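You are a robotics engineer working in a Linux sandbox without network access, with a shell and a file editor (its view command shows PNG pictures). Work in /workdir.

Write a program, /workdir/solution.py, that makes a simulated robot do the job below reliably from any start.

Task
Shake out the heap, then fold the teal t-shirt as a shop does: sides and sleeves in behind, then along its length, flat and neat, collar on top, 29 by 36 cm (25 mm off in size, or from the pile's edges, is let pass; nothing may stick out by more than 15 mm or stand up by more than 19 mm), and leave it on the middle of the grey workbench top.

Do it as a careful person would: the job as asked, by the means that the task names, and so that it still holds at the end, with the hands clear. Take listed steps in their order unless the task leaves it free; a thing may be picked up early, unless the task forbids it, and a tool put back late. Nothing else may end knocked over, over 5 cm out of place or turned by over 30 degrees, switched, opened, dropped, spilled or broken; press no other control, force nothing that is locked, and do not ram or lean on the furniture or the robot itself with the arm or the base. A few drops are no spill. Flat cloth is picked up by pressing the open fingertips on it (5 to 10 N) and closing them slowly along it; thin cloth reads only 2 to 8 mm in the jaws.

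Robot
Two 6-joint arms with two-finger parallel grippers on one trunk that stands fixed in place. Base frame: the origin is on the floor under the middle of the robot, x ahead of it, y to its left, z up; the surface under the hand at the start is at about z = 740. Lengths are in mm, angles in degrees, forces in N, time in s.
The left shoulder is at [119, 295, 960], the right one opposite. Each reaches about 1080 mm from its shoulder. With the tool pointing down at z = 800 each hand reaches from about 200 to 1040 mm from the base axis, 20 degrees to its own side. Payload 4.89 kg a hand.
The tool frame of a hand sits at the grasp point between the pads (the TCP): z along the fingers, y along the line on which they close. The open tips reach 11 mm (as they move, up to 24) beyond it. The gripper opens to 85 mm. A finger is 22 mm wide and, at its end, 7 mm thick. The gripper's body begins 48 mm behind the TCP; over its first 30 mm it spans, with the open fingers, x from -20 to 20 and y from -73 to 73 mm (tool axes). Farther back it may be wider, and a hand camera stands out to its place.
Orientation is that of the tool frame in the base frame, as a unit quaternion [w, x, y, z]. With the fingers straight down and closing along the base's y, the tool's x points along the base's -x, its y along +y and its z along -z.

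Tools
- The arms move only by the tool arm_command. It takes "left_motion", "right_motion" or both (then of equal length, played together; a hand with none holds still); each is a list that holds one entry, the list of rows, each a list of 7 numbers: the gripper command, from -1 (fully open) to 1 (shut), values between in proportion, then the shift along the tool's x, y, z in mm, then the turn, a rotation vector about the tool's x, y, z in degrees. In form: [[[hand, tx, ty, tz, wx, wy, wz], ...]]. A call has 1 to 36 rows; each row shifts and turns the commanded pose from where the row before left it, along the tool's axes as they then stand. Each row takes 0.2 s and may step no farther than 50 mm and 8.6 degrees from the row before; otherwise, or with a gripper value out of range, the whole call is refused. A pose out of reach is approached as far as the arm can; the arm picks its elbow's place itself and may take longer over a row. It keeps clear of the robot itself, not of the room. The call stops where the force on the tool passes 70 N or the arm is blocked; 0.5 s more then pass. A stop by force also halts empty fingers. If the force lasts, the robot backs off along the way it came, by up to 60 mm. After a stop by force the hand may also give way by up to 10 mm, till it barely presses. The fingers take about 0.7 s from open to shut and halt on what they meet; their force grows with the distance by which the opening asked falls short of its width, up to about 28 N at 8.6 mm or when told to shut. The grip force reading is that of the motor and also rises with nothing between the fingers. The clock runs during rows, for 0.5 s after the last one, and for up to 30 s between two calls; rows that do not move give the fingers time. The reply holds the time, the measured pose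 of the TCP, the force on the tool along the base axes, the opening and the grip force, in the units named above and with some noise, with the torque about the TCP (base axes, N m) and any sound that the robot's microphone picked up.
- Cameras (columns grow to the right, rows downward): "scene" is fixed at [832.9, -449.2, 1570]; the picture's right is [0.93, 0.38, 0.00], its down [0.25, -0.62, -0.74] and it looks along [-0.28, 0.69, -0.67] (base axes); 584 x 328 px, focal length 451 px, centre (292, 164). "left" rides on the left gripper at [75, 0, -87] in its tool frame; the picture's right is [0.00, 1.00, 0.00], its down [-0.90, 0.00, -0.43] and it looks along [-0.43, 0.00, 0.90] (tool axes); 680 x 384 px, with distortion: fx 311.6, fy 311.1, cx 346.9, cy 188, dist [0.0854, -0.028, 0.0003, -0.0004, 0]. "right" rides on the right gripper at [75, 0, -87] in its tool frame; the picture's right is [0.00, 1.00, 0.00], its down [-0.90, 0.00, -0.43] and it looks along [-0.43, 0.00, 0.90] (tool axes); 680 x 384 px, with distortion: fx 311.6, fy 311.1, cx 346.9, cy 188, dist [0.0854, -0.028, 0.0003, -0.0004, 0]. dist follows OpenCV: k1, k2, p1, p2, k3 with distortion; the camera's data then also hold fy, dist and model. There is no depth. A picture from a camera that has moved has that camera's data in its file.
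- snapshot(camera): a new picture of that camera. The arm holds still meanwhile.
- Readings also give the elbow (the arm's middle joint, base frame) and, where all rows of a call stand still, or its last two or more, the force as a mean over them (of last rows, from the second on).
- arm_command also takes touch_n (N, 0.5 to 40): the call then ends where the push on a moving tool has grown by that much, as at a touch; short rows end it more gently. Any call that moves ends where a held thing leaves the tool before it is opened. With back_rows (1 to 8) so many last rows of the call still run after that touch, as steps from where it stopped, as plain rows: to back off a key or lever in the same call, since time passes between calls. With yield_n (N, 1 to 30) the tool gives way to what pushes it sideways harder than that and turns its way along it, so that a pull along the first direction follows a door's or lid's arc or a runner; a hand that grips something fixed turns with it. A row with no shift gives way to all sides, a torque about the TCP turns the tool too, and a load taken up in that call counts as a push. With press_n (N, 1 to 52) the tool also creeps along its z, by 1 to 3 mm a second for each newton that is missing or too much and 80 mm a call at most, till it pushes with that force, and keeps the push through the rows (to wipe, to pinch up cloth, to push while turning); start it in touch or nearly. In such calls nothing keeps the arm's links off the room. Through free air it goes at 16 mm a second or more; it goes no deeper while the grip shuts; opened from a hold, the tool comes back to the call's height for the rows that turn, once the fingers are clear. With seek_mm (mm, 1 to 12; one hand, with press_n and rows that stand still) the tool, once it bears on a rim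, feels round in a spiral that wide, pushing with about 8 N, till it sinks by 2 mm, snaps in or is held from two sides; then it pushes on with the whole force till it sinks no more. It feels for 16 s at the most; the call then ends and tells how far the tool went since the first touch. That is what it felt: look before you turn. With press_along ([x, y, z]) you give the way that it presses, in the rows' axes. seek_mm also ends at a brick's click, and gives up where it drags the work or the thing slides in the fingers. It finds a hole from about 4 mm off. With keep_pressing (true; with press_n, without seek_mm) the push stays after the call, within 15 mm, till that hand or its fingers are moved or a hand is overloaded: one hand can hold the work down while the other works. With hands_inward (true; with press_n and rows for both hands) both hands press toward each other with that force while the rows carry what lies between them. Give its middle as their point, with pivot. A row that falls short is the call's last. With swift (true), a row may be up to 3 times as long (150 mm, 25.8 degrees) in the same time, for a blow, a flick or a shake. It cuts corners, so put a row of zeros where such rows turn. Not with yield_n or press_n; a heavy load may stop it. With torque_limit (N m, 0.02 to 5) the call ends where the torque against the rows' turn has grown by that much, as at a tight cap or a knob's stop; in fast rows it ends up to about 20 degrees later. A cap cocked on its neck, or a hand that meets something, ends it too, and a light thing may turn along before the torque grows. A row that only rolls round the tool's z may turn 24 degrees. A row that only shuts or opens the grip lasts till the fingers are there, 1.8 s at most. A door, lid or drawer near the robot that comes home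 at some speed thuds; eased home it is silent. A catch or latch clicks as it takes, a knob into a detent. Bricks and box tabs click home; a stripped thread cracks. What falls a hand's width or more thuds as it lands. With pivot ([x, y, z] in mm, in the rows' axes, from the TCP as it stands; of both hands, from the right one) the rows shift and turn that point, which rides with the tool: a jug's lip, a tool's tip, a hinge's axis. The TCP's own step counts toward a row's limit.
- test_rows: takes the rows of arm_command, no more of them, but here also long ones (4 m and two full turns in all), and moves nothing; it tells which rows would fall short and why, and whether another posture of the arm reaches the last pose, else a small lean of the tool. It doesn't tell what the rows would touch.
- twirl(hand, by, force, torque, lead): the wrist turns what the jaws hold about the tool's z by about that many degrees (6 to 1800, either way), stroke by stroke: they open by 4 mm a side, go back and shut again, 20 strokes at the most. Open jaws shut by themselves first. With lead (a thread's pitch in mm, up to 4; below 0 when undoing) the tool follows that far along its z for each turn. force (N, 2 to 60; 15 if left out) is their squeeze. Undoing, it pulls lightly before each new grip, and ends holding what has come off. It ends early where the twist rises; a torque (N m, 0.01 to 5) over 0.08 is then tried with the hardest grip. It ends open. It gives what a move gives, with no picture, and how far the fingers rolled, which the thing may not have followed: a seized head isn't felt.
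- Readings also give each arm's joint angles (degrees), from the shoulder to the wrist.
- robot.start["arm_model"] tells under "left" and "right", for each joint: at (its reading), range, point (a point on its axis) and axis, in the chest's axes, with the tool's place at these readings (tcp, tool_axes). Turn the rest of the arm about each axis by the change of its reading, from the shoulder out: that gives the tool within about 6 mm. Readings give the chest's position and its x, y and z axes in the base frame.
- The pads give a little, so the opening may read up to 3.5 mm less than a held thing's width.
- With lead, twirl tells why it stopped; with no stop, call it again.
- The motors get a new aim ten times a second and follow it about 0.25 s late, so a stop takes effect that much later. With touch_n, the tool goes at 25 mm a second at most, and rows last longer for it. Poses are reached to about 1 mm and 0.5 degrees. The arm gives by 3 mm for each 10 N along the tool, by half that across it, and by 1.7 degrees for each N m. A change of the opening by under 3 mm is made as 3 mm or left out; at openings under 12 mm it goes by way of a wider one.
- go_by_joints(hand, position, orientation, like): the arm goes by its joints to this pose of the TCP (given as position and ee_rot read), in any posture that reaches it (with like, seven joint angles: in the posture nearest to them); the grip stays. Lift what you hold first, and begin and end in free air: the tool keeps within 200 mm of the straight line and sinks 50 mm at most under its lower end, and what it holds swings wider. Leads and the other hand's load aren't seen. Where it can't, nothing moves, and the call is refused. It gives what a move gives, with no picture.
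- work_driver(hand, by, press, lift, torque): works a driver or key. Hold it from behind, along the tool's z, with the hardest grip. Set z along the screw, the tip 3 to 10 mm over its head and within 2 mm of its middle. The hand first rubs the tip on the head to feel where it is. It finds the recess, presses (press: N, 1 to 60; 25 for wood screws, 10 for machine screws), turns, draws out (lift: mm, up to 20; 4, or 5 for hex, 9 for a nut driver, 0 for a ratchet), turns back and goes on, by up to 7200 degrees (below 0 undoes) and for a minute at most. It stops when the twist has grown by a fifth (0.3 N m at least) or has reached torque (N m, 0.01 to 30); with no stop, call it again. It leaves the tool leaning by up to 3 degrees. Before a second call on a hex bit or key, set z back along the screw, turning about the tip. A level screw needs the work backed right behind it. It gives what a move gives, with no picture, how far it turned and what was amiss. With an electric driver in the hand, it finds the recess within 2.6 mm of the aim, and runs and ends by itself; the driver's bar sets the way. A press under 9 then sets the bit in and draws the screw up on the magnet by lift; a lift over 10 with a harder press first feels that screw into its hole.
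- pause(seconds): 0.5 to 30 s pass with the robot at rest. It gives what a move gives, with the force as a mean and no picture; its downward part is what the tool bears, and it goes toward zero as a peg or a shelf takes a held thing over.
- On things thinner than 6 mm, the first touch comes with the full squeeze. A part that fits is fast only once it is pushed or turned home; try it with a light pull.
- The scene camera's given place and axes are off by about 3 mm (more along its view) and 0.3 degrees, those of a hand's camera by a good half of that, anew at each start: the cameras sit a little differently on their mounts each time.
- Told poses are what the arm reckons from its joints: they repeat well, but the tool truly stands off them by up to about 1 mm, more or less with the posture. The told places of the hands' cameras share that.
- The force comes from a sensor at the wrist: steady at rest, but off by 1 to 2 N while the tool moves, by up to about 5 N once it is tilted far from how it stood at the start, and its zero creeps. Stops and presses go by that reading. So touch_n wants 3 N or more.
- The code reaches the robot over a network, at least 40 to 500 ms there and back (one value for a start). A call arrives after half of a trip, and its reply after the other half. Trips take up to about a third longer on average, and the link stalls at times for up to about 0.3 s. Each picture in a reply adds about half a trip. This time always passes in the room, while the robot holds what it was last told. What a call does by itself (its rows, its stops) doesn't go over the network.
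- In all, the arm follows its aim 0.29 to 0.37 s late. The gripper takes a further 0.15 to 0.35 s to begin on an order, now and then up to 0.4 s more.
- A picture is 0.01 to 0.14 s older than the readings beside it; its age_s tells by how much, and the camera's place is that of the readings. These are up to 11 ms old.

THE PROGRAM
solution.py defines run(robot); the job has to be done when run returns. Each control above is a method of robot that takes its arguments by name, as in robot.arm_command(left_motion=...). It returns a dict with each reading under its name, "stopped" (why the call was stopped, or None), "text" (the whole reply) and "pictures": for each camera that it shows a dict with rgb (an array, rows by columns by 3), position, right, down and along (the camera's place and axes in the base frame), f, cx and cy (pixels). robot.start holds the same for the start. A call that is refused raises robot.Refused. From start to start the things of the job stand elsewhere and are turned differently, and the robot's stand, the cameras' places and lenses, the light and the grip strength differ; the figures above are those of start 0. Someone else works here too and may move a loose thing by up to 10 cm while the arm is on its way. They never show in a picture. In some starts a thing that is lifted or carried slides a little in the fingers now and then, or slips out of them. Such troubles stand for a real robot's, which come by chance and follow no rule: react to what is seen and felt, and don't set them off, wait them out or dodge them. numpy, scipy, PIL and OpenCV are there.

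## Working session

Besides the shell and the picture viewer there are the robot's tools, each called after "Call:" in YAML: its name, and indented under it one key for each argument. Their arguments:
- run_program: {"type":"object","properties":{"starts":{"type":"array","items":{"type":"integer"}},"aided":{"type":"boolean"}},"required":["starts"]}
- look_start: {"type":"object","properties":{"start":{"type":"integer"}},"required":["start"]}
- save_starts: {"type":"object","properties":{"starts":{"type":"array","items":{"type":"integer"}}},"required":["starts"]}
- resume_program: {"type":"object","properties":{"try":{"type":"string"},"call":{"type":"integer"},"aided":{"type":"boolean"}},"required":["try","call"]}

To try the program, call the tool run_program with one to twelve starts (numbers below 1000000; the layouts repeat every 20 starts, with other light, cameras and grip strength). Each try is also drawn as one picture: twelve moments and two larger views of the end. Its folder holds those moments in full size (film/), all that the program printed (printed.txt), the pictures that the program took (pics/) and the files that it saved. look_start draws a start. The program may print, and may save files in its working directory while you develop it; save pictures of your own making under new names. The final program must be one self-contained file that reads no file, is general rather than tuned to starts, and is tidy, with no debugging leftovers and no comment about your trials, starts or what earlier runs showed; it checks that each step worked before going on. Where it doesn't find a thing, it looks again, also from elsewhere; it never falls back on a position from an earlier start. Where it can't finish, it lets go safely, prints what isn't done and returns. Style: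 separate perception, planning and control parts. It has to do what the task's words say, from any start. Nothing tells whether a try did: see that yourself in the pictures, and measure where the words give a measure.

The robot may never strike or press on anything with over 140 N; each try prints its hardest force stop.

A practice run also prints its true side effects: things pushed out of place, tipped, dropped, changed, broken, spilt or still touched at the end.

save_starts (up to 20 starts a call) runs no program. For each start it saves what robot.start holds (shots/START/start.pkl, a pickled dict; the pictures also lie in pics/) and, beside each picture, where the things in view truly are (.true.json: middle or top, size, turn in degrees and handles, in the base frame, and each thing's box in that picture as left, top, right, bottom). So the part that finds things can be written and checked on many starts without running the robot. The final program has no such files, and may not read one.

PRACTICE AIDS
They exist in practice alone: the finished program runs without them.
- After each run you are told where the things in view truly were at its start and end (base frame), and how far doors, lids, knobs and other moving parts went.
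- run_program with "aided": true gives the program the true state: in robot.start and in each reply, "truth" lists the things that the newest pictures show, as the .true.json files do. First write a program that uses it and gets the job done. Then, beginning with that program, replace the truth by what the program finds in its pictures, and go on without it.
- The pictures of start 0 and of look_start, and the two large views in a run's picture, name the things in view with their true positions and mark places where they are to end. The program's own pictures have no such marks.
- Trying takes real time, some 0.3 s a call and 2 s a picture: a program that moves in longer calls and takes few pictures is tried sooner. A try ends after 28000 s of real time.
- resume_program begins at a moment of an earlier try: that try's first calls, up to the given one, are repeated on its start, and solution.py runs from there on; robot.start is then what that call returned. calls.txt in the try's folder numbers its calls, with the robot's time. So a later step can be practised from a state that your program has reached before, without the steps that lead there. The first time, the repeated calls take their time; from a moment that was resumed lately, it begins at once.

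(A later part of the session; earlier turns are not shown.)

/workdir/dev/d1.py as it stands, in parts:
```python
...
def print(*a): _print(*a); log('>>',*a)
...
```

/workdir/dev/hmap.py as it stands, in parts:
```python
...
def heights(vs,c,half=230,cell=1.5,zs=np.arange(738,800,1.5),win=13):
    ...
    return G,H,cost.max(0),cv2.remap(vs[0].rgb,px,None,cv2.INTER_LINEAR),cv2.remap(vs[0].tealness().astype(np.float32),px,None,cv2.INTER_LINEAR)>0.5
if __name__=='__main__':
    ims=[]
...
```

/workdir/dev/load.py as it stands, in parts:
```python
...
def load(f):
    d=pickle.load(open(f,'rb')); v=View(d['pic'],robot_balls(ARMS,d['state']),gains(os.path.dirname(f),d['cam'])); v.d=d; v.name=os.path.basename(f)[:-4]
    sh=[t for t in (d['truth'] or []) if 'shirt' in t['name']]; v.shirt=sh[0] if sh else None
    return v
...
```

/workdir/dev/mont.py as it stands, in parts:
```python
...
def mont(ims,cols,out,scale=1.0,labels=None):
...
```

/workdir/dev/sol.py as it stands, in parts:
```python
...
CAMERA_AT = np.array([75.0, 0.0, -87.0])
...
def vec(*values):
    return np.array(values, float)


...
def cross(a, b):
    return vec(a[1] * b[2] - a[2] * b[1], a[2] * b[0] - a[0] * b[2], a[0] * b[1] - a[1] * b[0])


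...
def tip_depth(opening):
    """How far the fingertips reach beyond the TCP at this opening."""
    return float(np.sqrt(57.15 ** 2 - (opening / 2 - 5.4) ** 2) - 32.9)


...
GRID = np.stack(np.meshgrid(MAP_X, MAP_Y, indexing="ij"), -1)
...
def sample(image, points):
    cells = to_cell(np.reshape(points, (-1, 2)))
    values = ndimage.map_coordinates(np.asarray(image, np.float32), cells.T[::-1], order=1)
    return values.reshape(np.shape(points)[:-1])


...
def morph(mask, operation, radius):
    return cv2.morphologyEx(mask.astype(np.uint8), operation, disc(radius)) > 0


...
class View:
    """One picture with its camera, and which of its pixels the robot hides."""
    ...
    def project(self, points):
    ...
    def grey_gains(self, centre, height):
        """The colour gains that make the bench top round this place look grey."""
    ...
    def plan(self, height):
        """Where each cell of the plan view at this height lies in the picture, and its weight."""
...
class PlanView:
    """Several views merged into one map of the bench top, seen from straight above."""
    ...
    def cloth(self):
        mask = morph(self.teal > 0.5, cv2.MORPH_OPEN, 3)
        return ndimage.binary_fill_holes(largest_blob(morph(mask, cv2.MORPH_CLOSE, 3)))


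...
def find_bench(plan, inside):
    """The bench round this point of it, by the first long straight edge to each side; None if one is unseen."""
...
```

```bash
cd /workdir; sed -n 900,1508p solution.py | head -330
```

```text
def choose_tips(layout, arms, failed):
    """Two neighbouring tips of a half-spread shirt for the two hands; None if it has none within reach."""
    hull = to_base(cv2.convexHull(cv2.findNonZero(layout.mask.astype(np.uint8)))[:, 0])
    gaps = spatial.distance.cdist(hull, hull)
    ends = hull[list(np.unravel_index(np.argmax(gaps), gaps.shape))]
    aside = (hull - ends[0]) @ left_of(unit(ends[1] - ends[0]))
    if np.abs(aside).max() < 170:
        return None
    third = tip_spot(layout.mask, left_of(unit(ends[1] - ends[0])) * np.sign(aside[np.argmax(np.abs(aside))]))
    for end, other in sorted((ends, ends[::-1]), key=lambda pair: pair[0][1]):
        tip = tip_spot(layout.mask, end - other)
        for spots in ({"left": third, "right": tip}, {"left": tip, "right": third}):
            if (norm(tip.point - third.point) > 280 and worth_trying(spots, failed)
                    and pinch_poses(arms, layout.bench, spots, AT_TIP)):
                return spots
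    return None


def choose_tip(layout, arms, ways, failed):
    """The cloth's tip for the left hand towards the first of these bearings that has one within reach."""
    for way in ways:
        spots = {"left": tip_spot(layout.mask & layout.bench.area(12), heading(way))}
        if worth_trying(spots, failed) and pinch_poses(arms, layout.bench, spots, AT_TIP):
            return spots
    return None


def ways_round(layout):
    """Bearings all round the cloth, beginning with the one in which it sticks out farthest."""
    cloth = GRID[layout.mask]
    middle = cloth.mean(0)
    first = bearing(cloth[np.argmax(np.linalg.norm(cloth - middle, axis=1))] - middle)
    return [first + 137 * step for step in range(12)]


def folded_side(layout):
    """The side (1 or -1) that is folded in on its line while the other lies flat and the print shows; else None."""
    for side in (1, -1):
        edge = layout.side_edge(side, STRIP_WIDTH / 2)
        if (layout.print_is_clear and layout.side_is_flat(-side) and len(edge) > 11
                and np.abs(np.polyval(np.polyfit(*edge.T, 1), [0, 640]) - STRIP_WIDTH / 2).max() < 26):
            return side
    return None


def second_side_spots(layout, side):
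    """Spots at shoulder and hem that lie one strip's width from the folded side; None if an edge is astray."""
    line = np.polyfit(*layout.side_edge(side, STRIP_WIDTH / 2).T, 1)
    spots = []
    for place, way, v in ((layout.top, 1, shoulder_height(FOLD_U)), (layout.bottom, -1, 0.0)):
        u = place.own(layout.whole.at(side * (np.polyval(line, v) - STRIP_WIDTH + FOLD_BULGE), v))[0]
        spots.append(end_spot(layout, place, u, shoulder_height(u) if way > 0 else 0, way))
    return None if None in spots else dict(zip(HANDS, sorted(spots, key=lambda spot: -spot.point[1])))


def middle_spots(strip):
    """Spots to both sides of the strip's middle on the line of its fold, the left hand's on the far side."""
    v = strip.top - TOP_HALF
    middle = (strip.side_at(1, v) + strip.side_at(-1, v)) / 2
    points = sorted((strip.place.at(middle + side * GRIP_U, v) for side in (-1, 1)), key=lambda point: -point[0])
    return {hand: Spot(point, strip.place.angle) for hand, point in zip(HANDS, points)}


def tuck_steps(inwards):
    """Lift the fold line till side and sleeve hang, and lay it back so that they go in behind."""
    table = [(8, 30, 0, 40), (40, 90, 8, 45), (130, 190, 20, 45), (215, 240, 20, 45),
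             (200, 215, 20, 30), (110, 110, 20, 45), (25, 40, 16, 45), (-5, 14, 12, 20)]
    return [Step(inwards * shift, 0, height, stretch, 0, speed) for shift, height, stretch, speed in table]


def halving_steps(shift, swing, way):
    """Lift the strip by its middle till both halves hang, carry it by this shift, turn it by this swing and lay it
    down towards the side on which the hem half hangs (this way, before the turn), so that the collar half is on top."""
    high, end, slide, onward = HANG_HEIGHT, LAY_STROKE, way * (shift @ way), heading(bearing(way) + swing)
    table = [(slide * share, 0, height, speed)
             for share, height, speed in ((0, 35, 35), (0.25, 110, 45), (0.75, 0.75 * high, 45), (1, high, 35))]
    table += [((slide + shift) / 2, swing / 2, high + 12, 30), (shift, swing, high, 30)]
    table += [(shift + onward * stroke, swing, height, speed) for stroke, height, speed in
              ((50, high - 25, 30), (200, 170, 45), (end - 50, 60, 45), (end - 15, 30, 35), (end, 24, 20))]
    hanging = np.clip([row[2] / 100 - 0.3 for row in table], 0, 1)
    return [Step(*row[:3], -4 * share, TOE_IN * share, row[3]) for row, share in zip(table, hanging)]


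def smoothing_steps(steps):
    """Stroke the corners of the fold that these steps have laid, so that they lie down."""
    last, onward = steps[-1], unit(steps[-1].shift - steps[-2].shift)
    return [last._replace(shift=last.shift + onward * stroke, height=height, stretch=2 * (CORNER_U - GRIP_U), speed=speed)
            for stroke, height, speed in ((-30, 70, 45), (-30, 26, 20), (35, 24, 15), (35, 70, 25))]


def step_ways(arms, bench, start, spots, step):
    """The ways in which the hands that took these spots at these poses can make this step."""
    middle, across = (spots["left"].point + spots["right"].point) / 2, spots["left"].point - spots["right"].point
    spoke = heading(bearing(across) + step.swing) * (norm(across) + step.stretch) / 2
    points = {hand: vec(*(middle + step.shift + spoke * arms[hand].side), bench.top + step.height) for hand in HANDS}
    swung = {hand: vec(*pose[:3], *heading(bearing(pose[3:5]) + step.swing) * norm(pose[3:5]), pose[5] + step.swing)
             for hand, pose in start.items()}
    return holding_poses(arms, swung, points, step.toe, 40 + step.height / 3)


def plan_halving(arms, bench, spots, way):
    """The steps that fold the strip along its length and the pile's place, which is clear of other things and as near
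    the middle of the top as an easy reach allows; None if there is no such place."""
    start, held = pinch_poses(arms, bench, spots, THROUGH_ALL), (spots["left"].point + spots["right"].point) / 2
    options, best, lead = [], (np.inf, None), LAY_STROKE + 30 - PILE_LENGTH / 2
    for swing, dx, dy in product(SWINGS, range(-30, -200, -32), (60, 0, -60)) if start else ():
        onward, place = heading(bearing(way) + swing), bench.middle + vec(dx, dy)
        peak = place - onward * lead
        corners = np.array([peak + onward * along + left_of(onward) * across
                            for along in (-15, LAY_STROKE + 30) for across in (-165, 165)])
        place[1] += max(0.0, bench.free_from() + 10 - corners[:, 1].min())
        if corners[:, 0].min() > bench.near + 20:
            options.append(((norm(place - bench.middle) / 20) ** 2, place, place - onward * lead - held, swing))
    for cost, place, shift, swing in sorted(options, key=lambda option: option[0]):
        steps = halving_steps(shift, swing, way)
        for weight, step in ((2, steps[-1]), (1, steps[5]), (1, steps[3])):
            ways = step_ways(arms, bench, start, spots, step) if cost < best[0] else []
            cost += weight * ways[0][0] if ways else np.inf
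        if cost < best[0]:
            best = (cost, (steps, place))
    return best[1]


def pile_faults(pile, layout):
    """What is wrong with the folded shirt, in words."""
    u, v = pile.place.own(layout.creases).T
    checks = {"its flatness": np.sum(np.hypot(u, v - pile.top) > 105) * CELL ** 2 < 220,
              "its width": pile.width > PILE_WIDTH - 24 and pile.span < PILE_WIDTH + 25,
              "its length": abs(pile.length - PILE_LENGTH) < 22,
              "its edges": pile.sticks_out < 20,
              "its top side": layout.print_is_clear,
              "its place": np.abs(pile.middle - layout.bench.middle).max() < 220}
    return [name for name, good in checks.items() if not good]


# =============================================================================
# Control: moving the hands and taking pictures
# =============================================================================

class Rig:
    """The robot as the job uses it: poses in the base frame in, readings out."""

    def __init__(self, robot):
        self.robot = robot
        self.readings = robot.start
        chest = np.array(robot.start["chest position"], float)
        self.arms = {hand: Arm(hand, robot.start["arm_model"][hand], chest) for hand in HANDS}
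        self.jaws = {hand: min(OPEN, self.width(hand)) for hand in HANDS}
        self.gains = {}

    def width(self, hand):
        return self.readings[hand + "_width"]

    def grip(self, hand):
        return self.readings[hand + "_grasp_force"]

    def holds(self, hand):
        return self.jaws[hand] == SHUT and self.width(hand) > 1.5

    def force(self, hand):
        return np.array(self.readings[hand + "_wrist_force"], float)

    def pose(self, hand):
        w, x, y, z = self.readings[hand + "_ee_rot"]
        lean, yaw = lean_and_yaw(Rotation.from_quat([x, y, z, w]).as_matrix())
        pose = vec(*self.readings[hand + "_position"], *lean, yaw)
        roll = self.arms[hand].side * self.readings[hand + "_joint angles"][6]
        pose[5] += 360 * round((roll - self.arms[hand].links(pose)[2]) / 360)
        return pose

    def poses(self, hands=HANDS):
        return {hand: self.pose(hand) for hand in hands}

    def view(self, camera):
        picture = self.robot.snapshot(camera=camera)["pictures"][camera]
        return View(picture, robot_balls(self.arms, self.readings), self.gains.get(camera, 1.0))

    def move(self, *legs, **options):
        """Play legs in turn. A leg maps hands to a pose, or to a pose and a jaw opening;
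        "speed" (mm a row) or "rows" set its pace."""
        hands = [hand for hand in HANDS if any(hand in leg for leg in legs)]
        now = {hand: np.append(self.pose(hand), self.jaws[hand]) for hand in hands}
        tracks = {hand: [] for hand in hands}
        swift = any(leg.get("speed", 45) > 48 for leg in legs)
        for leg in legs:
            goal = {hand: np.append(leg.get(hand, []), now[hand][len(leg.get(hand, [])):]) for hand in hands}
            count = leg.get("rows", 1)
            for hand in hands:
                change = goal[hand] - now[hand]
                count = max(count, int(np.ceil(norm(change[:3]) / leg.get("speed", 45))),
                            int(np.ceil(np.hypot(norm(change[3:5]), change[5]) / (20 if swift else 6.6))))
            for hand in hands:
                for step in range(1, count + 1):
                    state = now[hand] + (goal[hand] - now[hand]) * step / count
                    state[6] = goal[hand][6]
                    tracks[hand].append(state)
            now = goal
        return self.play(tracks, **({"swift": True} if swift else {}), **options)

    def play(self, tracks, **options):
        """Run equally long tracks of states (pose and jaw opening); tells why they stopped early, if so."""
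        length = len(next(iter(tracks.values())))
        for first in range(0, length, 36):
            motions = {}
            for hand, track in tracks.items():
                last, rows = self.pose(hand), []
                for state in track[first:first + 36]:
                    axes = tool_axes(last)
                    spin = Rotation.from_matrix(axes.T @ tool_axes(state)).as_rotvec(degrees=True)
                    rows.append([float(np.clip(1 - 2 * state[6] / OPEN, -1, 1)),
                                 *(axes.T @ (state[:3] - last[:3])).tolist(), *spin.tolist()])
                    last = state
                motions[hand + "_motion"] = [rows]
                self.jaws[hand] = float(last[6])
            try:
                self.readings = self.robot.arm_command(**motions, **options)
            except self.robot.Refused as refusal:
                raise Mishap(f"a move was refused: {refusal}") from None
            if self.readings["stopped"]:
                return self.readings["stopped"]
        return None

    def travel(self, goal, opening=NARROW_PINCH):
        """The legs that take these hands to these poses with the arms kept apart."""
        start = self.poses()
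        return [{**stop, **with_jaws({hand: stop[hand] for hand in goal}, opening), "speed": 140}
                for stop in route(self.arms, start, {**start, **goal})]


# =============================================================================
# Control: taking, carrying and laying the cloth
# =============================================================================

def pace(poses, speed):
    return {**poses, "speed": speed}


class Handler:
    """The moves that the hands make with the shirt. Each raises Mishap where it goes wrong."""

    def __init__(self, rig, bench):
        self.rig, self.arms, self.bench = rig, rig.arms, bench

    def check_held(self, hands):
        for hand in hands:
            if not self.rig.holds(hand):
                raise Mishap(f"the {hand} hand holds no cloth")

    def check_arrived(self, goal, within):
        for hand, pose in goal.items():
            if norm(self.rig.pose(hand)[:3] - pose[:3]) > within:
                raise Mishap(f"the {hand} hand fell short")

    def carry(self, *legs, hands=HANDS):
        stopped = self.rig.move(*legs)
        self.check_held(hands)
        if stopped:
            raise Mishap(stopped)
        self.check_arrived({hand: legs[-1][hand] for hand in hands}, 40)

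    def yaws(self):
        return {hand: float(np.clip(pose[5], -70, 100)) for hand, pose in self.rig.poses().items()}

    def abreast(self, ys, yaws):
        """A function that gives the poses of both hands at these ys, for an x, a height over the top and a lean."""
        return lambda x, height, lean=0: air_poses(
            self.arms, {hand: vec(x, y, self.bench.top + height) for hand, y in ys.items()}, yaws, lean)

    def pinch(self, spots, style, aside=()):
        """Press the open fingertips on these spots and close them along the cloth."""
        rig, poses = self.rig, pinch_poses(self.arms, self.bench, spots, style)
        if poses is None:
            raise Mishap("the spots to pinch are out of reach")
        rig.move(*rig.travel({**all_raised(poses, 70), **dict(aside)}, style.opening), pace(all_raised(poses, 16), 60),
                 all_raised(poses, 4))
        self.check_arrived(poses, 20)
        for _ in range(3):
            if all(rig.force(hand)[2] > 2.5 for hand in spots):
                break
            rig.move({**all_raised(rig.poses(spots), -0.5), "rows": 2}, press_n=7)
        poses, rise = rig.poses(spots), tip_depth(SHUT) - tip_depth(style.opening)
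        stopped = rig.move({**all_raised(poses, -0.4), "rows": 2},
                           {**with_jaws(all_raised(poses, rise), SHUT), "rows": 4}, press_n=7)
        if stopped:
            raise Mishap(stopped)
        if any(rig.width(hand) > 10 for hand in spots):
            rig.move({**rig.poses(spots), "rows": 4})
        for _ in range(4):      # fingers that have halted on soft cloth grip it fully when eased and shut again
            weak = all_raised(rig.poses([hand for hand in spots if rig.holds(hand) and rig.grip(hand) < style.grip]), 0.7)
            if weak:
                eased = {hand: np.append(pose, max(8, rig.width(hand) + 3.5)) for hand, pose in weak.items()}
                rig.move(weak, eased, with_jaws(weak, SHUT))
        self.check_held(spots)

    def release(self, hands=HANDS, opening=35):
        poses = self.rig.poses(hands)
        clear = {hand: air_pose(self.arms[hand], pose[:3] + vec(0, 0, 50) - 70 * tool_axes(pose)[:, 2], pose[5], pose[3:5])
                 for hand, pose in poses.items()}
        self.rig.move({**with_jaws(all_raised(poses, 3), opening), "rows": 4}, {**all_raised(poses, 40), "rows": 2},
                      {**{hand: pose for hand, pose in clear.items() if pose is not None}, "rows": 2})

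    def set_down(self):
        """Put whatever the hands still hold back on the free part of the top, and let go."""
        rig, bench = self.rig, self.bench
        held = [hand for hand in HANDS if rig.holds(hand)]
        if any(rig.pose(hand)[2] > bench.top + 300 or not bench.is_free(rig.pose(hand)) for hand in held):
            poses = rig.poses()
            up = air_poses(self.arms, {hand: vec(*pose[:2], max(pose[2], bench.top + 420)) for hand, pose in poses.items()},
                           {hand: pose[5] for hand, pose in poses.items()})
            middle = bench.free_from() + 300 + {("left",): -200, ("right",): 250}.get(tuple(held), 0)
            at = self.abreast({"left": middle + 250, "right": middle - 250}, self.yaws())
            rig.move(pace(up, 90))
            rig.move(*[pace(stop, 140) for stop in route(self.arms, up, at(480, 780, 25))],
                     pace(at(bench.near + 430, 710, 25), 100),
                     *[pace({hand: at(x, height)[hand] for hand in held}, 100)
                       for x, height in ((bench.near + 400, 510), (bench.near + 130, 60))])
        self.release()

    def hang_and_trail(self):
        """Shake what the left hand holds, then draw it out over the top; returns its length."""
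        rig, bench = self.rig, self.bench
        x, y, here = max(bench.near + 170, 550), bench.free_from() + 190, rig.pose("left")
        yaw = float(np.clip(here[5], -90, 90))

        def left(point, lean, spin=yaw):
            return air_poses(self.arms, {"left": point}, {"left": spin}, lean)

        def eye(place, target):
            return {"right": camera_pose(self.arms["right"], vec(x, y, bench.top) + place, vec(x, y, bench.top) + target, 90)}
```

```bash
cd /workdir; sed -n 1230,1508p solution.py; cat dev/load.py; cat runs/035_start100/printed.txt; cat runs/035_start100/pics/112_scene.json; tail -5 runs/035_start100/calls.txt | cut -c1-300
```

```text
        top = left(vec(x, y, bench.top + 900), 40)
        halfway = left(vec((x + here[0]) / 2, (y + here[1]) / 2, bench.top + 410), 10, (yaw + here[5]) / 2)
        self.carry(pace({"left": raised(here, 50)}, 60), pace(halfway, 120),
                   pace({**top, **eye(vec(-80, -450, 440), vec(0, 0, 260))}, 130),
                   *[pace(all_raised(top, drop), 140) for drop in (-220, 0, -220, 0)], {**top, "rows": 2}, hands=["left"])
        height, lowest = rig.pose("left")[2] - bench.top, lowest_height(rig.view("right"), top["left"][:2])
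        length = 480.0 if lowest is None else float(np.clip(height + bench.top - lowest, 450, 900))
        end = left(vec(x, y + min(520, length), bench.top + max(100, length - 420)), 10)
        self.carry(pace(left(vec(x, y, bench.top + min(length, height)), 20), 100),
                   pace({**end, **eye(vec(-60, -120, 400), vec(0, 20, 0))}, 80), hands=["left"])
        return length

    def trailing_tip(self):
        mask = PlanView([self.rig.view("right")], self.bench.top + 6).cloth() & self.bench.area()
        if mask.sum() * CELL ** 2 < 3000:
            raise Mishap("the trailing end does not show")
        return tip_spot(mask, vec(0, -1))

    def shake_out(self, spots, twice):
        """Hang the shirt from this spot, if twice then again from its lowest tip, and spread it between the hands."""
        for again in (False, True)[:1 + twice]:
            if again:
                self.release(["left"])
                spots = {"left": self.trailing_tip()}
            aside = vec(450, min(self.bench.free_from() - 250, spots["left"].point[1] - 450), self.bench.top + 410)
            self.pinch(spots, AT_TIP, air_poses(self.arms, {"right": aside}, {"right": 120}))
            length = self.hang_and_trail()
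        self.pinch({"right": self.trailing_tip()}, AT_TIP)
        self.spread(length - 90)

    def stretch(self, x, height, middle, gap, yaws):
        """Lift with both hands, bring them abreast and part them till the cloth is taut; returns their distance."""
        rig, poses = self.rig, self.rig.poses()
        goal = self.abreast({"left": middle + gap / 2, "right": middle - gap / 2}, yaws)(x, height, 20)
        up, between = all_raised(poses, 70), poses["left"][:2] - poses["right"][:2]
        legs, swing = [pace(up, 60)], wrap(bearing(between) - 90)
        if abs(swing) > 40:
            half = {hand: (up[hand] + goal[hand]) / 2 for hand in HANDS}
            centre = (half["left"][:3] + half["right"][:3]) / 2
            spoke = vec(*heading(90 + swing / 2), 0) * (norm(between) + gap) / 4
            legs.append(pace(air_poses(self.arms, {"left": centre + spoke, "right": centre - spoke},
                                       {hand: half[hand][5] for hand in HANDS}, 10), 120))
        self.carry(*legs, pace(goal, 120))
        for _ in range(3):
            apart = {hand: pose[:3] + vec(0, 80 * self.arms[hand].side, 0) for hand, pose in rig.poses().items()}
            if (rig.move(pace(air_poses(self.arms, apart, yaws, 20), 5), touch_n=4.5)
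                    or min(abs(rig.force(hand)[1]) for hand in HANDS) > 2.5):
                break
        self.check_held(HANDS)
        return rig.pose("left")[1] - rig.pose("right")[1]

    def lay_near(self, at, depth, end):
        """Shake the hanging shirt, swing it out and draw it down towards the robot, till the hands are at this x."""
        high, low = at(480, depth + 250, 30), at(480, depth + 100, 30)
        out = min(at(end + depth + 20, depth + 30, 20)["right"][0], end + depth + 20)
        self.carry(*[pace(poses, 140) for poses in (high, low, high, low, high)], high,
                   pace(at(out, depth + 170, 30), 145), pace(at(out, depth + 20, 20), 145),
                   pace(at(0.55 * out + 0.45 * end, 0.48 * depth), 145), pace(at(end + 30, 60), 90), pace(at(end, 36), 30))
        self.release()

    def lay_away(self, at, depth, end):
        """Shake the hanging shirt and draw it over the near edge onto the top, till the hands are at this x."""
        near = self.bench.near
        start = max(255, min(end - depth - 70, near - 30), near - 90)
        while start < 400 and min(clearance(self.arms, at(start, height)) for height in (depth - 80, depth + 60)) < 35:
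            start += 10
        high, low = at(max(start, 400), depth + 190, 10), at(max(start, 400), depth + 50, 10)
        height = min(depth + 25, end - start - 20)
        self.carry(*[pace(poses, 140) for poses in (high, low, high, low)], pace(at(start, depth + 60), 50),
                   pace(at(start, height), 80), pace(at((start + end) / 2, (height + 50) / 2), 100),
                   pace(at(end - 40, 60), 100), pace(at(end, 36), 25))
        self.release()

    def spread(self, gap):
        """Stretch the shirt between the hands, which hold it at least this far apart, and lay it out."""
        bench, yaws = self.bench, self.yaws()
        middle = (bench.free_from() + bench.left) / 2
        gap = self.stretch(480, 680, min(middle, 330), gap, yaws) - 10
        right = min(middle - gap / 2, bench.free_from() + 100)
        self.lay_near(self.abreast({"left": right + gap, "right": right}, yaws), 540, max(bench.near + 60, 360))

    def spread_by_tips(self, spots):
        self.pinch(spots, AT_TIP)
        self.spread(norm(spots["left"].point - spots["right"].point) - 40)

    def relay(self, layout, hold):
        """Lift the shirt by one side and lay it afresh, face up. If it lay so already, that side ends in behind."""
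        bench = self.bench
        (beyond, depth), away = overhangs(layout, hold), hold.near_side != layout.face_up
        end, right = first_fold_place(bench, not away, beyond)
        if not hold.on_line:
            right = bench.free_from() + max(beyond, 45) + 15
        gap = norm(hold.spots["left"].point - hold.spots["right"].point)
        self.pinch(hold.spots, AT_EDGE)
        yaws = self.yaws()
        gap = self.stretch(460, depth + 100, right + gap / 2 + 15, gap - (0 if hold.on_line else 40), yaws)
        at = self.abreast({"left": right + gap - (18 if hold.on_line else 10), "right": right}, yaws)
        if away and depth < 580:
            self.lay_away(at, depth, min(end + depth - FOLD_U - CUFF_TIP[0], 870))
        else:
            self.lay_near(at, min(depth, 560), end if hold.on_line else max(bench.near + 60, 360))

    def fold(self, spots, steps):
        """Take the two held spots through these steps, and let go."""
        path = smoothest([step_ways(self.arms, self.bench, self.rig.poses(), spots, step) for step in steps])
        if path is None:
            raise Mishap("the fold is out of reach")
        self.carry(*[pace(poses, step.speed) for poses, step in zip(path, steps)])
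        self.release(opening=32)

    def tuck_side(self, spots, inwards):
        self.pinch(spots, AT_EDGE)
        self.fold(spots, tuck_steps(inwards))

    def halve(self, spots, steps):
        self.pinch(spots, THROUGH_ALL)
        if min(self.rig.width(hand) for hand in HANDS) < 4.6:
            raise Mishap("the sides folded in are not fast in the fingers")
        start, strokes = self.rig.poses(), smoothing_steps(steps)
        self.fold(spots, steps)
        path = smoothest([step_ways(self.arms, self.bench, start, spots, step) for step in strokes])
        if path:
            self.rig.move(path[0], with_jaws(path[0], SHUT), *[pace(poses, step.speed) for poses, step in zip(path, strokes)])


# =============================================================================
# The job: look, choose the next step, do it, look again
# =============================================================================

BENCH_TOP = 740.0
ROUNDS, ROUNDS_FOR_ONE_GO = 30, 9
HEAP, OPENED, ONE_SIDE_IN, STRIP, PILE = range(5)


class Job:
    """Keeps the stage that the shirt should have reached; each look has to bear that out."""

    def __init__(self, robot):
        self.rig = Rig(robot)
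        self.bench = self.handler = None
        self.stage, self.collar_way, self.pile_place = HEAP, 90.0, None
        self.failed, self.poor_lays = [], 0

    def look_from(self, eyes, aims):
        """Pictures from all cameras, those on the hands above these places and aimed in turn this far ahead of them."""
        rig, views = self.rig, []
        for ahead in aims:
            rig.move(*rig.travel({hand: camera_pose(rig.arms[hand], vec(x, y, BENCH_TOP + 660), vec(x + ahead, y, BENCH_TOP), 180)
                                  for hand, (x, y) in eyes.items()}))
            views += [rig.view(hand) for hand in HANDS]
        return views + [rig.view("scene")]

    def survey(self):
        """Find the bench, what stands on it and the shirt; None if the bench's edges do not show."""
        rig = self.rig
        balls = robot_balls(rig.arms, rig.readings)
        centre = np.mean([pose[:2] for pose in rig.poses().values()], axis=0) + vec(150, 0)
        views = []
        for camera, picture in rig.readings["pictures"].items():
            rig.gains[camera] = View(picture, balls).grey_gains(centre, BENCH_TOP)
            views.append(View(picture, balls, rig.gains[camera]))
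        for dx, dy, apart in ((0, 0, 240), (-120, 60, 330), (90, -60, 200), (-40, -150, 300)):
            cloth = GRID[PlanView(views, BENCH_TOP + 40).cloth()]
            centre = cloth.mean(0) if len(cloth) * CELL ** 2 > 10000 else centre
            views = self.look_from({hand: centre + vec(dx - 110, dy + 10 + rig.arms[hand].side * apart) for hand in HANDS}, [130])
            self.bench = find_bench(PlanView(views, BENCH_TOP), centre)
            if self.bench:
                self.bench.things = find_things(views, self.bench)
                self.handler = Handler(rig, self.bench)
                return Layout(PlanView(views, BENCH_TOP + 10), self.bench)
        return None

    def look(self):
        """How the shirt lies now, looking from other places too if it does not show."""
        bench = self.bench
        for dx, dy in ((0, 0), (-130, -170), (80, 120)):
            middle = vec(bench.near + 230, (bench.free_from() + bench.left) / 2)
            if self.stage == PILE:
                middle = self.pile_place - vec(60, -25)
            views = self.look_from({"left": middle + vec(dx, dy + 180), "right": middle + vec(dx, dy - 230)}, (-130, 110))
            layout = Layout(PlanView(views, bench.top + {STRIP: 10, PILE: 14}.get(self.stage, 5)), bench)
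            bench.note_things(find_things(views, bench))
            if layout.found:
                break
        return layout

    def attempt(self, name, spots, stage, move):
        print(name)
        self.failed.append(spots)
        move()
        self.stage, self.failed = stage, []

    def shake_out(self, layout, collar_way=None):
        """From a shoulder where the collar's way is known; else from any tip, and again from the lowest one."""
        arms = self.rig.arms
        ways = [] if collar_way is None else [collar_way + 50, collar_way - 50]
        shoulder = choose_tip(layout, arms, sorted(ways, key=lambda way: heading(way)[0]), self.failed)
        spots = shoulder or choose_tip(layout, arms, ways_round(layout), self.failed)
        if spots is None:
            self.failed = []
            raise Mishap("no tip of the shirt is within reach")
        self.stage, self.poor_lays = HEAP, 0
        self.attempt("Shaking the shirt out", spots, OPENED, lambda: self.handler.shake_out(spots, not shoulder))

    def lay_out(self, layout):
        """The next step on the way from an opened shirt to a face-up strip that lies along the bench."""
        arms, handler = self.rig.arms, self.handler
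        self.poor_lays += layout.share < 0.68
        if self.poor_lays > 3:
            return self.shake_out(layout)
        lengthwise = layout.known and abs(wrap(layout.whole.angle - 90, 180)) < 25
        side = self.stage == ONE_SIDE_IN and lengthwise and folded_side(layout)
        second = side and second_side_spots(layout, side)
        if second and worth_trying(second, self.failed) and pinch_poses(arms, self.bench, second, AT_EDGE):
            self.collar_way = layout.whole.angle
            return self.attempt("Folding the second side in behind", second, STRIP,
                                lambda: handler.tuck_side(second, side * layout.whole.axes[0]))
        hold = layout.known and choose_side_hold(layout, arms, self.failed)
        if hold:
            return self.attempt("Folding the first side in behind" if hold.on_line else "Laying the shirt out by one side",
                                hold.spots, ONE_SIDE_IN if layout.face_up else OPENED, lambda: handler.relay(layout, hold))
        tips = 0.3 < layout.share < 0.68 and choose_tips(layout, arms, self.failed)
        if tips:
            return self.attempt("Spreading the shirt by two tips", tips, OPENED, lambda: handler.spread_by_tips(tips))
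        return self.shake_out(layout, layout.whole.angle if layout.known else None)

    def fold_length(self, layout):
        """Fold the strip along its length; begin anew if it is no longer a strip that the hands can take."""
        arms, strip = self.rig.arms, Oblong(layout.mask, self.collar_way)
        if abs(strip.width - STRIP_WIDTH) < 30 and abs(strip.length - LENGTH) < 45 and layout.print_is_clear:
            spots = middle_spots(strip)
            plan = worth_trying(spots, self.failed) and plan_halving(arms, self.bench, spots, -strip.place.up)
            if plan:
                steps, self.pile_place = plan
                self.attempt("Folding along the length", spots, PILE, lambda: self.handler.halve(spots, steps))
                self.collar_way += steps[-1].swing
                return None
        return self.shake_out(layout, self.collar_way)

    def run(self):
        """Returns what is left undone, or None."""
        layout = self.survey()
        if layout is None:
            return "the edges of the bench top were not found"
        for rounds_left in range(ROUNDS, -1, -1):
            if not layout.found:
                return "the shirt was not found on the bench top"
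            if self.stage == PILE:
                pile = Oblong(layout.mask, self.collar_way)
                faults = " and ".join(pile_faults(pile, layout))
                print(f"The pile measures {pile.width:.0f} (at most {pile.span:.0f}) by {pile.length:.0f} mm")
                if not faults or rounds_left < ROUNDS_FOR_ONE_GO:
                    return f"the shirt is folded, but not right in {faults}" if faults else None
                print("The pile is not right in", faults)
            if not rounds_left:
                break
            try:
                if self.stage in (OPENED, ONE_SIDE_IN):
                    self.lay_out(layout)
                elif self.stage == STRIP:
                    self.fold_length(layout)
                else:
                    self.shake_out(layout, self.collar_way if self.stage == PILE else None)
            except Mishap as trouble:
                print("That did not work:", trouble)
                self.handler.set_down()
            layout = self.look()
        return "the shirt is not folded"


def run(robot):
    job = Job(robot)
    try:
        undone = job.run()
    except Mishap as trouble:
        job.rig.move({**with_jaws(job.rig.poses(), NARROW_PINCH), "rows": 5})
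        undone = f"the shirt is not folded, as {trouble}"
    print("Not done: " + undone if undone else "The shirt lies folded on the bench top.")
import sys,pickle,glob,time,os; sys.path.insert(0,'/workdir/dev')
from sol import *; from mont import mont
_s=pickle.load(open('/workdir/shots/0/start.pkl','rb'))
ARMS={h:Arm(h,_s['arm_model'][h],np.array(_s['chest position'])) for h in HANDS}
GAINS={}
def gains(run,cam):
    k=(run.split('start')[-1],cam)
    if k not in GAINS:
        f=sorted(glob.glob(run+'/s[0-9]*%s.pkl'%cam))[0]; d=pickle.load(open(f,'rb'))
        GAINS[k]=d['gains'] if d.get('gains') is not None else View(d['pic'],robot_balls(ARMS,d['state'])).grey_gains(vec(700,250),740)
    return GAINS[k]
def load(f):
    d=pickle.load(open(f,'rb')); v=View(d['pic'],robot_balls(ARMS,d['state']),gains(os.path.dirname(f),d['cam'])); v.d=d; v.name=os.path.basename(f)[:-4]
    sh=[t for t in (d['truth'] or []) if 'shirt' in t['name']]; v.shirt=sh[0] if sh else None
    return v
def groups(run):
    """snapshots with consecutive call numbers"""
    out=[];last=-9
    for f in sorted(glob.glob(run+'/s[0-9]*.pkl')):
        k=int(os.path.basename(f)[1:4])
        if k!=last+1 and not (k==last+2 and [g.split('_')[-1] for g in out[-1]]==['left.pkl','right.pkl']): out.append([])
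        out[-1].append(f); last=k
    return out
def picture(pl): return np.ascontiguousarray(np.clip(pl.merge([v.rgb[...,::-1] for v in pl.views]),0,255).astype(np.uint8))
def poly(im,pts,col,closed=True): cv2.polylines(im,[np.round(to_cell(np.array(pts))*8).astype(np.int32)],closed,col,1,cv2.LINE_AA,3)
def dot(im,p,col,r=3,txt=None):
    c=tuple(np.round(to_cell(np.array(p,float))).astype(int).tolist()); cv2.circle(im,c,r,col,-1)
    if txt: cv2.putText(im,txt,(c[0]+4,c[1]-4),0,0.45,col,1)
def truth_marks(im,sh):
    if sh:
        for p,t in zip(sh['own_corners']+[sh['neck']],['A','B','S','T','N']): dot(im,p[:2],(0,0,255),2,t)
Shaking the shirt out
Laying the shirt out by one side
Folding the first side in behind
Folding the second side in behind
Folding along the length
The pile measures 294 (at most 300) by 356 mm
The shirt lies folded on the bench top.
{"position": [918.5, 894.8, 1604.8], "right": [-0.8229, 0.5682, 0.0], "down": [0.4597, 0.6658, -0.5877], "along": [-0.3339, -0.4836, -0.8091], "f": 320.7, "cx": 292.0, "cy": 164.0, "age_s": 0.118}85 198.0 s snapshot
86 200.3 s arm_command
87 200.5 s snapshot
88 200.8 s snapshot
89 201.1 s snapshot
```

```bash
cd /workdir/dev; cat > verify.py <<'EOF'
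"""verify.py out run... : plan view and plane-sweep heights of the final pile from the saved pictures"""
from load import *
import json
from PIL import Image
from hmap import heights
def own_balls(js):
    r,d,a=(np.array(js[k]) for k in('right','down','along')); y=r; x=-0.903*d-0.4305*a; z=np.cross(x,y); axes=np.column_stack([x,y,z])
    tcp=np.array(js['position'])-axes@CAMERA_AT; jaw=22.5; tip=tip_depth(45); parts=[]
    for side in(-1,1):
        parts+=[(x_,side*(jaw+4),tip-b,7.5) for x_ in(-7,7) for b in(4,12,20,28,36)]
        parts+=[(0,side*(jaw+o),tip-b,r_) for o,b,r_ in((8,22,11),(12,36,14),(14,50,19),(28,52,17),(0,60,22),(30,70,22))]
    return np.array([[*(tcp+axes@np.array(p[:3])),p[3]] for p in parts])
def views(run,upto=None):
    fs=sorted(glob.glob(run+'/pics/*.png'),key=lambda f:int(os.path.basename(f).split('_')[0]))
    if upto: fs=[f for f in fs if int(os.path.basename(f).split('_')[0])<=upto]
    out=[]
    for f in fs[-5:]:
        js=json.load(open(f[:-4]+'.json')); pic=dict(js,rgb=np.array(Image.open(f).convert('RGB')))
        b=own_balls(js) if 'dist' in js else np.array([[0,0,-5000,1.]])
        v=View(pic,b); v=View(pic,b,v.grey_gains(vec(700,200),740)); out.append(v)
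    return out
if __name__=='__main__':
    top=[];bot=[]
    for run in sys.argv[2:]:
        vs=views(run); hv=[v for v in vs if v.on_hand]
        pl=PlanView(hv,754); m=pl.cloth(); c=GRID[m].mean(0)
        bench=find_bench(PlanView(vs,740),c)
        G,H,q,rgb,mm=heights(hv,c,half=240)
        Hs=ndimage.median_filter(H,9); P=np.dstack([G,Hs]); 
        rect=cv2.minAreaRect(GRID[morph(m,cv2.MORPH_OPEN,3)].astype(np.float32))
        rgb=sum(cv2.remap(v.rgb*v.free[...,None],v.project(np.dstack([G,np.full(H.shape,758.)])),None,cv2.INTER_CUBIC)*w for v,w in [(max(hv,key=lambda v:sample(v.plan(754)[1],GRID[m][::50]).min()),1)])
        inner=cv2.erode(sample(m,G).astype(np.uint8),np.ones((7,7)))>0
        good=inner&(q>0.3)
        pc=np.percentile(Hs[good]-740,[5,50,95,99.5])
        print(run[-8:],'rect',np.round(sorted(rect[1])),'centre',np.round(c),'bench mid',None if bench is None else np.round(bench.middle),'h 5/50/95/99.5',np.round(pc),'cover %.2f'%(good.sum()/inner.sum()))
        im=cv2.applyColorMap(np.clip((Hs-740)*255/50,0,255).astype(np.uint8),cv2.COLORMAP_JET); im[~inner]=0; im[q<0.3]//=3
        a=np.ascontiguousarray(np.clip(rgb[...,::-1]*(150/np.median(rgb[inner][:,1])),0,255).astype(np.uint8)); cv2.putText(a,run.split('start')[-1],(4,18),0,0.6,(0,0,255),2)
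        top.append(a);bot.append(im)
    mont(top+bot,len(top),sys.argv[1],1.2)
EOF
python verify.py /tmp/v1.png ../runs/035_start{100,101,104,110} & python verify.py /tmp/v2.png ../runs/035_start{111,112,114,116} & python verify.py /tmp/v3.png ../runs/035_start{117,118,119}; wait
```

```text
start117 rect [294. 356.] centre [716. 199.] bench mid [798. 261.] h 5/50/95/99.5 [ 6. 22. 60. 60.] cover 0.89
start118 rect [288. 355.] centre [641. 223.] bench mid [696. 211.] h 5/50/95/99.5 [14. 31. 55. 60.] cover 0.92
start119 rect [302. 355.] centre [641. 253.] bench mid [694. 312.] h 5/50/95/99.5 [-2. 18. 60. 60.] cover 0.63
start111 rect [286. 357.] centre [690. 160.] bench mid [793. 209.] h 5/50/95/99.5 [10. 28. 50. 60.] cover 0.85
start112 rect [288. 361.] centre [708. 245.] bench mid [794. 310.] h 5/50/95/99.5 [ 4. 25. 56. 60.] cover 0.87
start114 rect [291. 361.] centre [706. 254.] bench mid [799. 314.] h 5/50/95/99.5 [ 8. 30. 60. 60.] cover 0.70
start116 rect [305. 367.] centre [656. 324.] bench mid [748. 263.] h 5/50/95/99.5 [ 4. 25. 38. 60.] cover 0.88
start100 rect [300. 359.] centre [621. 248.] bench mid [645. 258.] h 5/50/95/99.5 [ 6. 24. 60. 60.] cover 0.79
start101 rect [297. 365.] centre [625. 253.] bench mid [647. 256.] h 5/50/95/99.5 [ 6. 25. 55. 60.] cover 0.87
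start104 rect [295. 365.] centre [767. 193.] bench mid [846. 262.] h 5/50/95/99.5 [ 6. 34. 60. 60.] cover 0.82
start110 rect [299. 359.] centre [714. 229.] bench mid [801. 158.] h 5/50/95/99.5 [-0. 20. 54. 60.] cover 0.84
```

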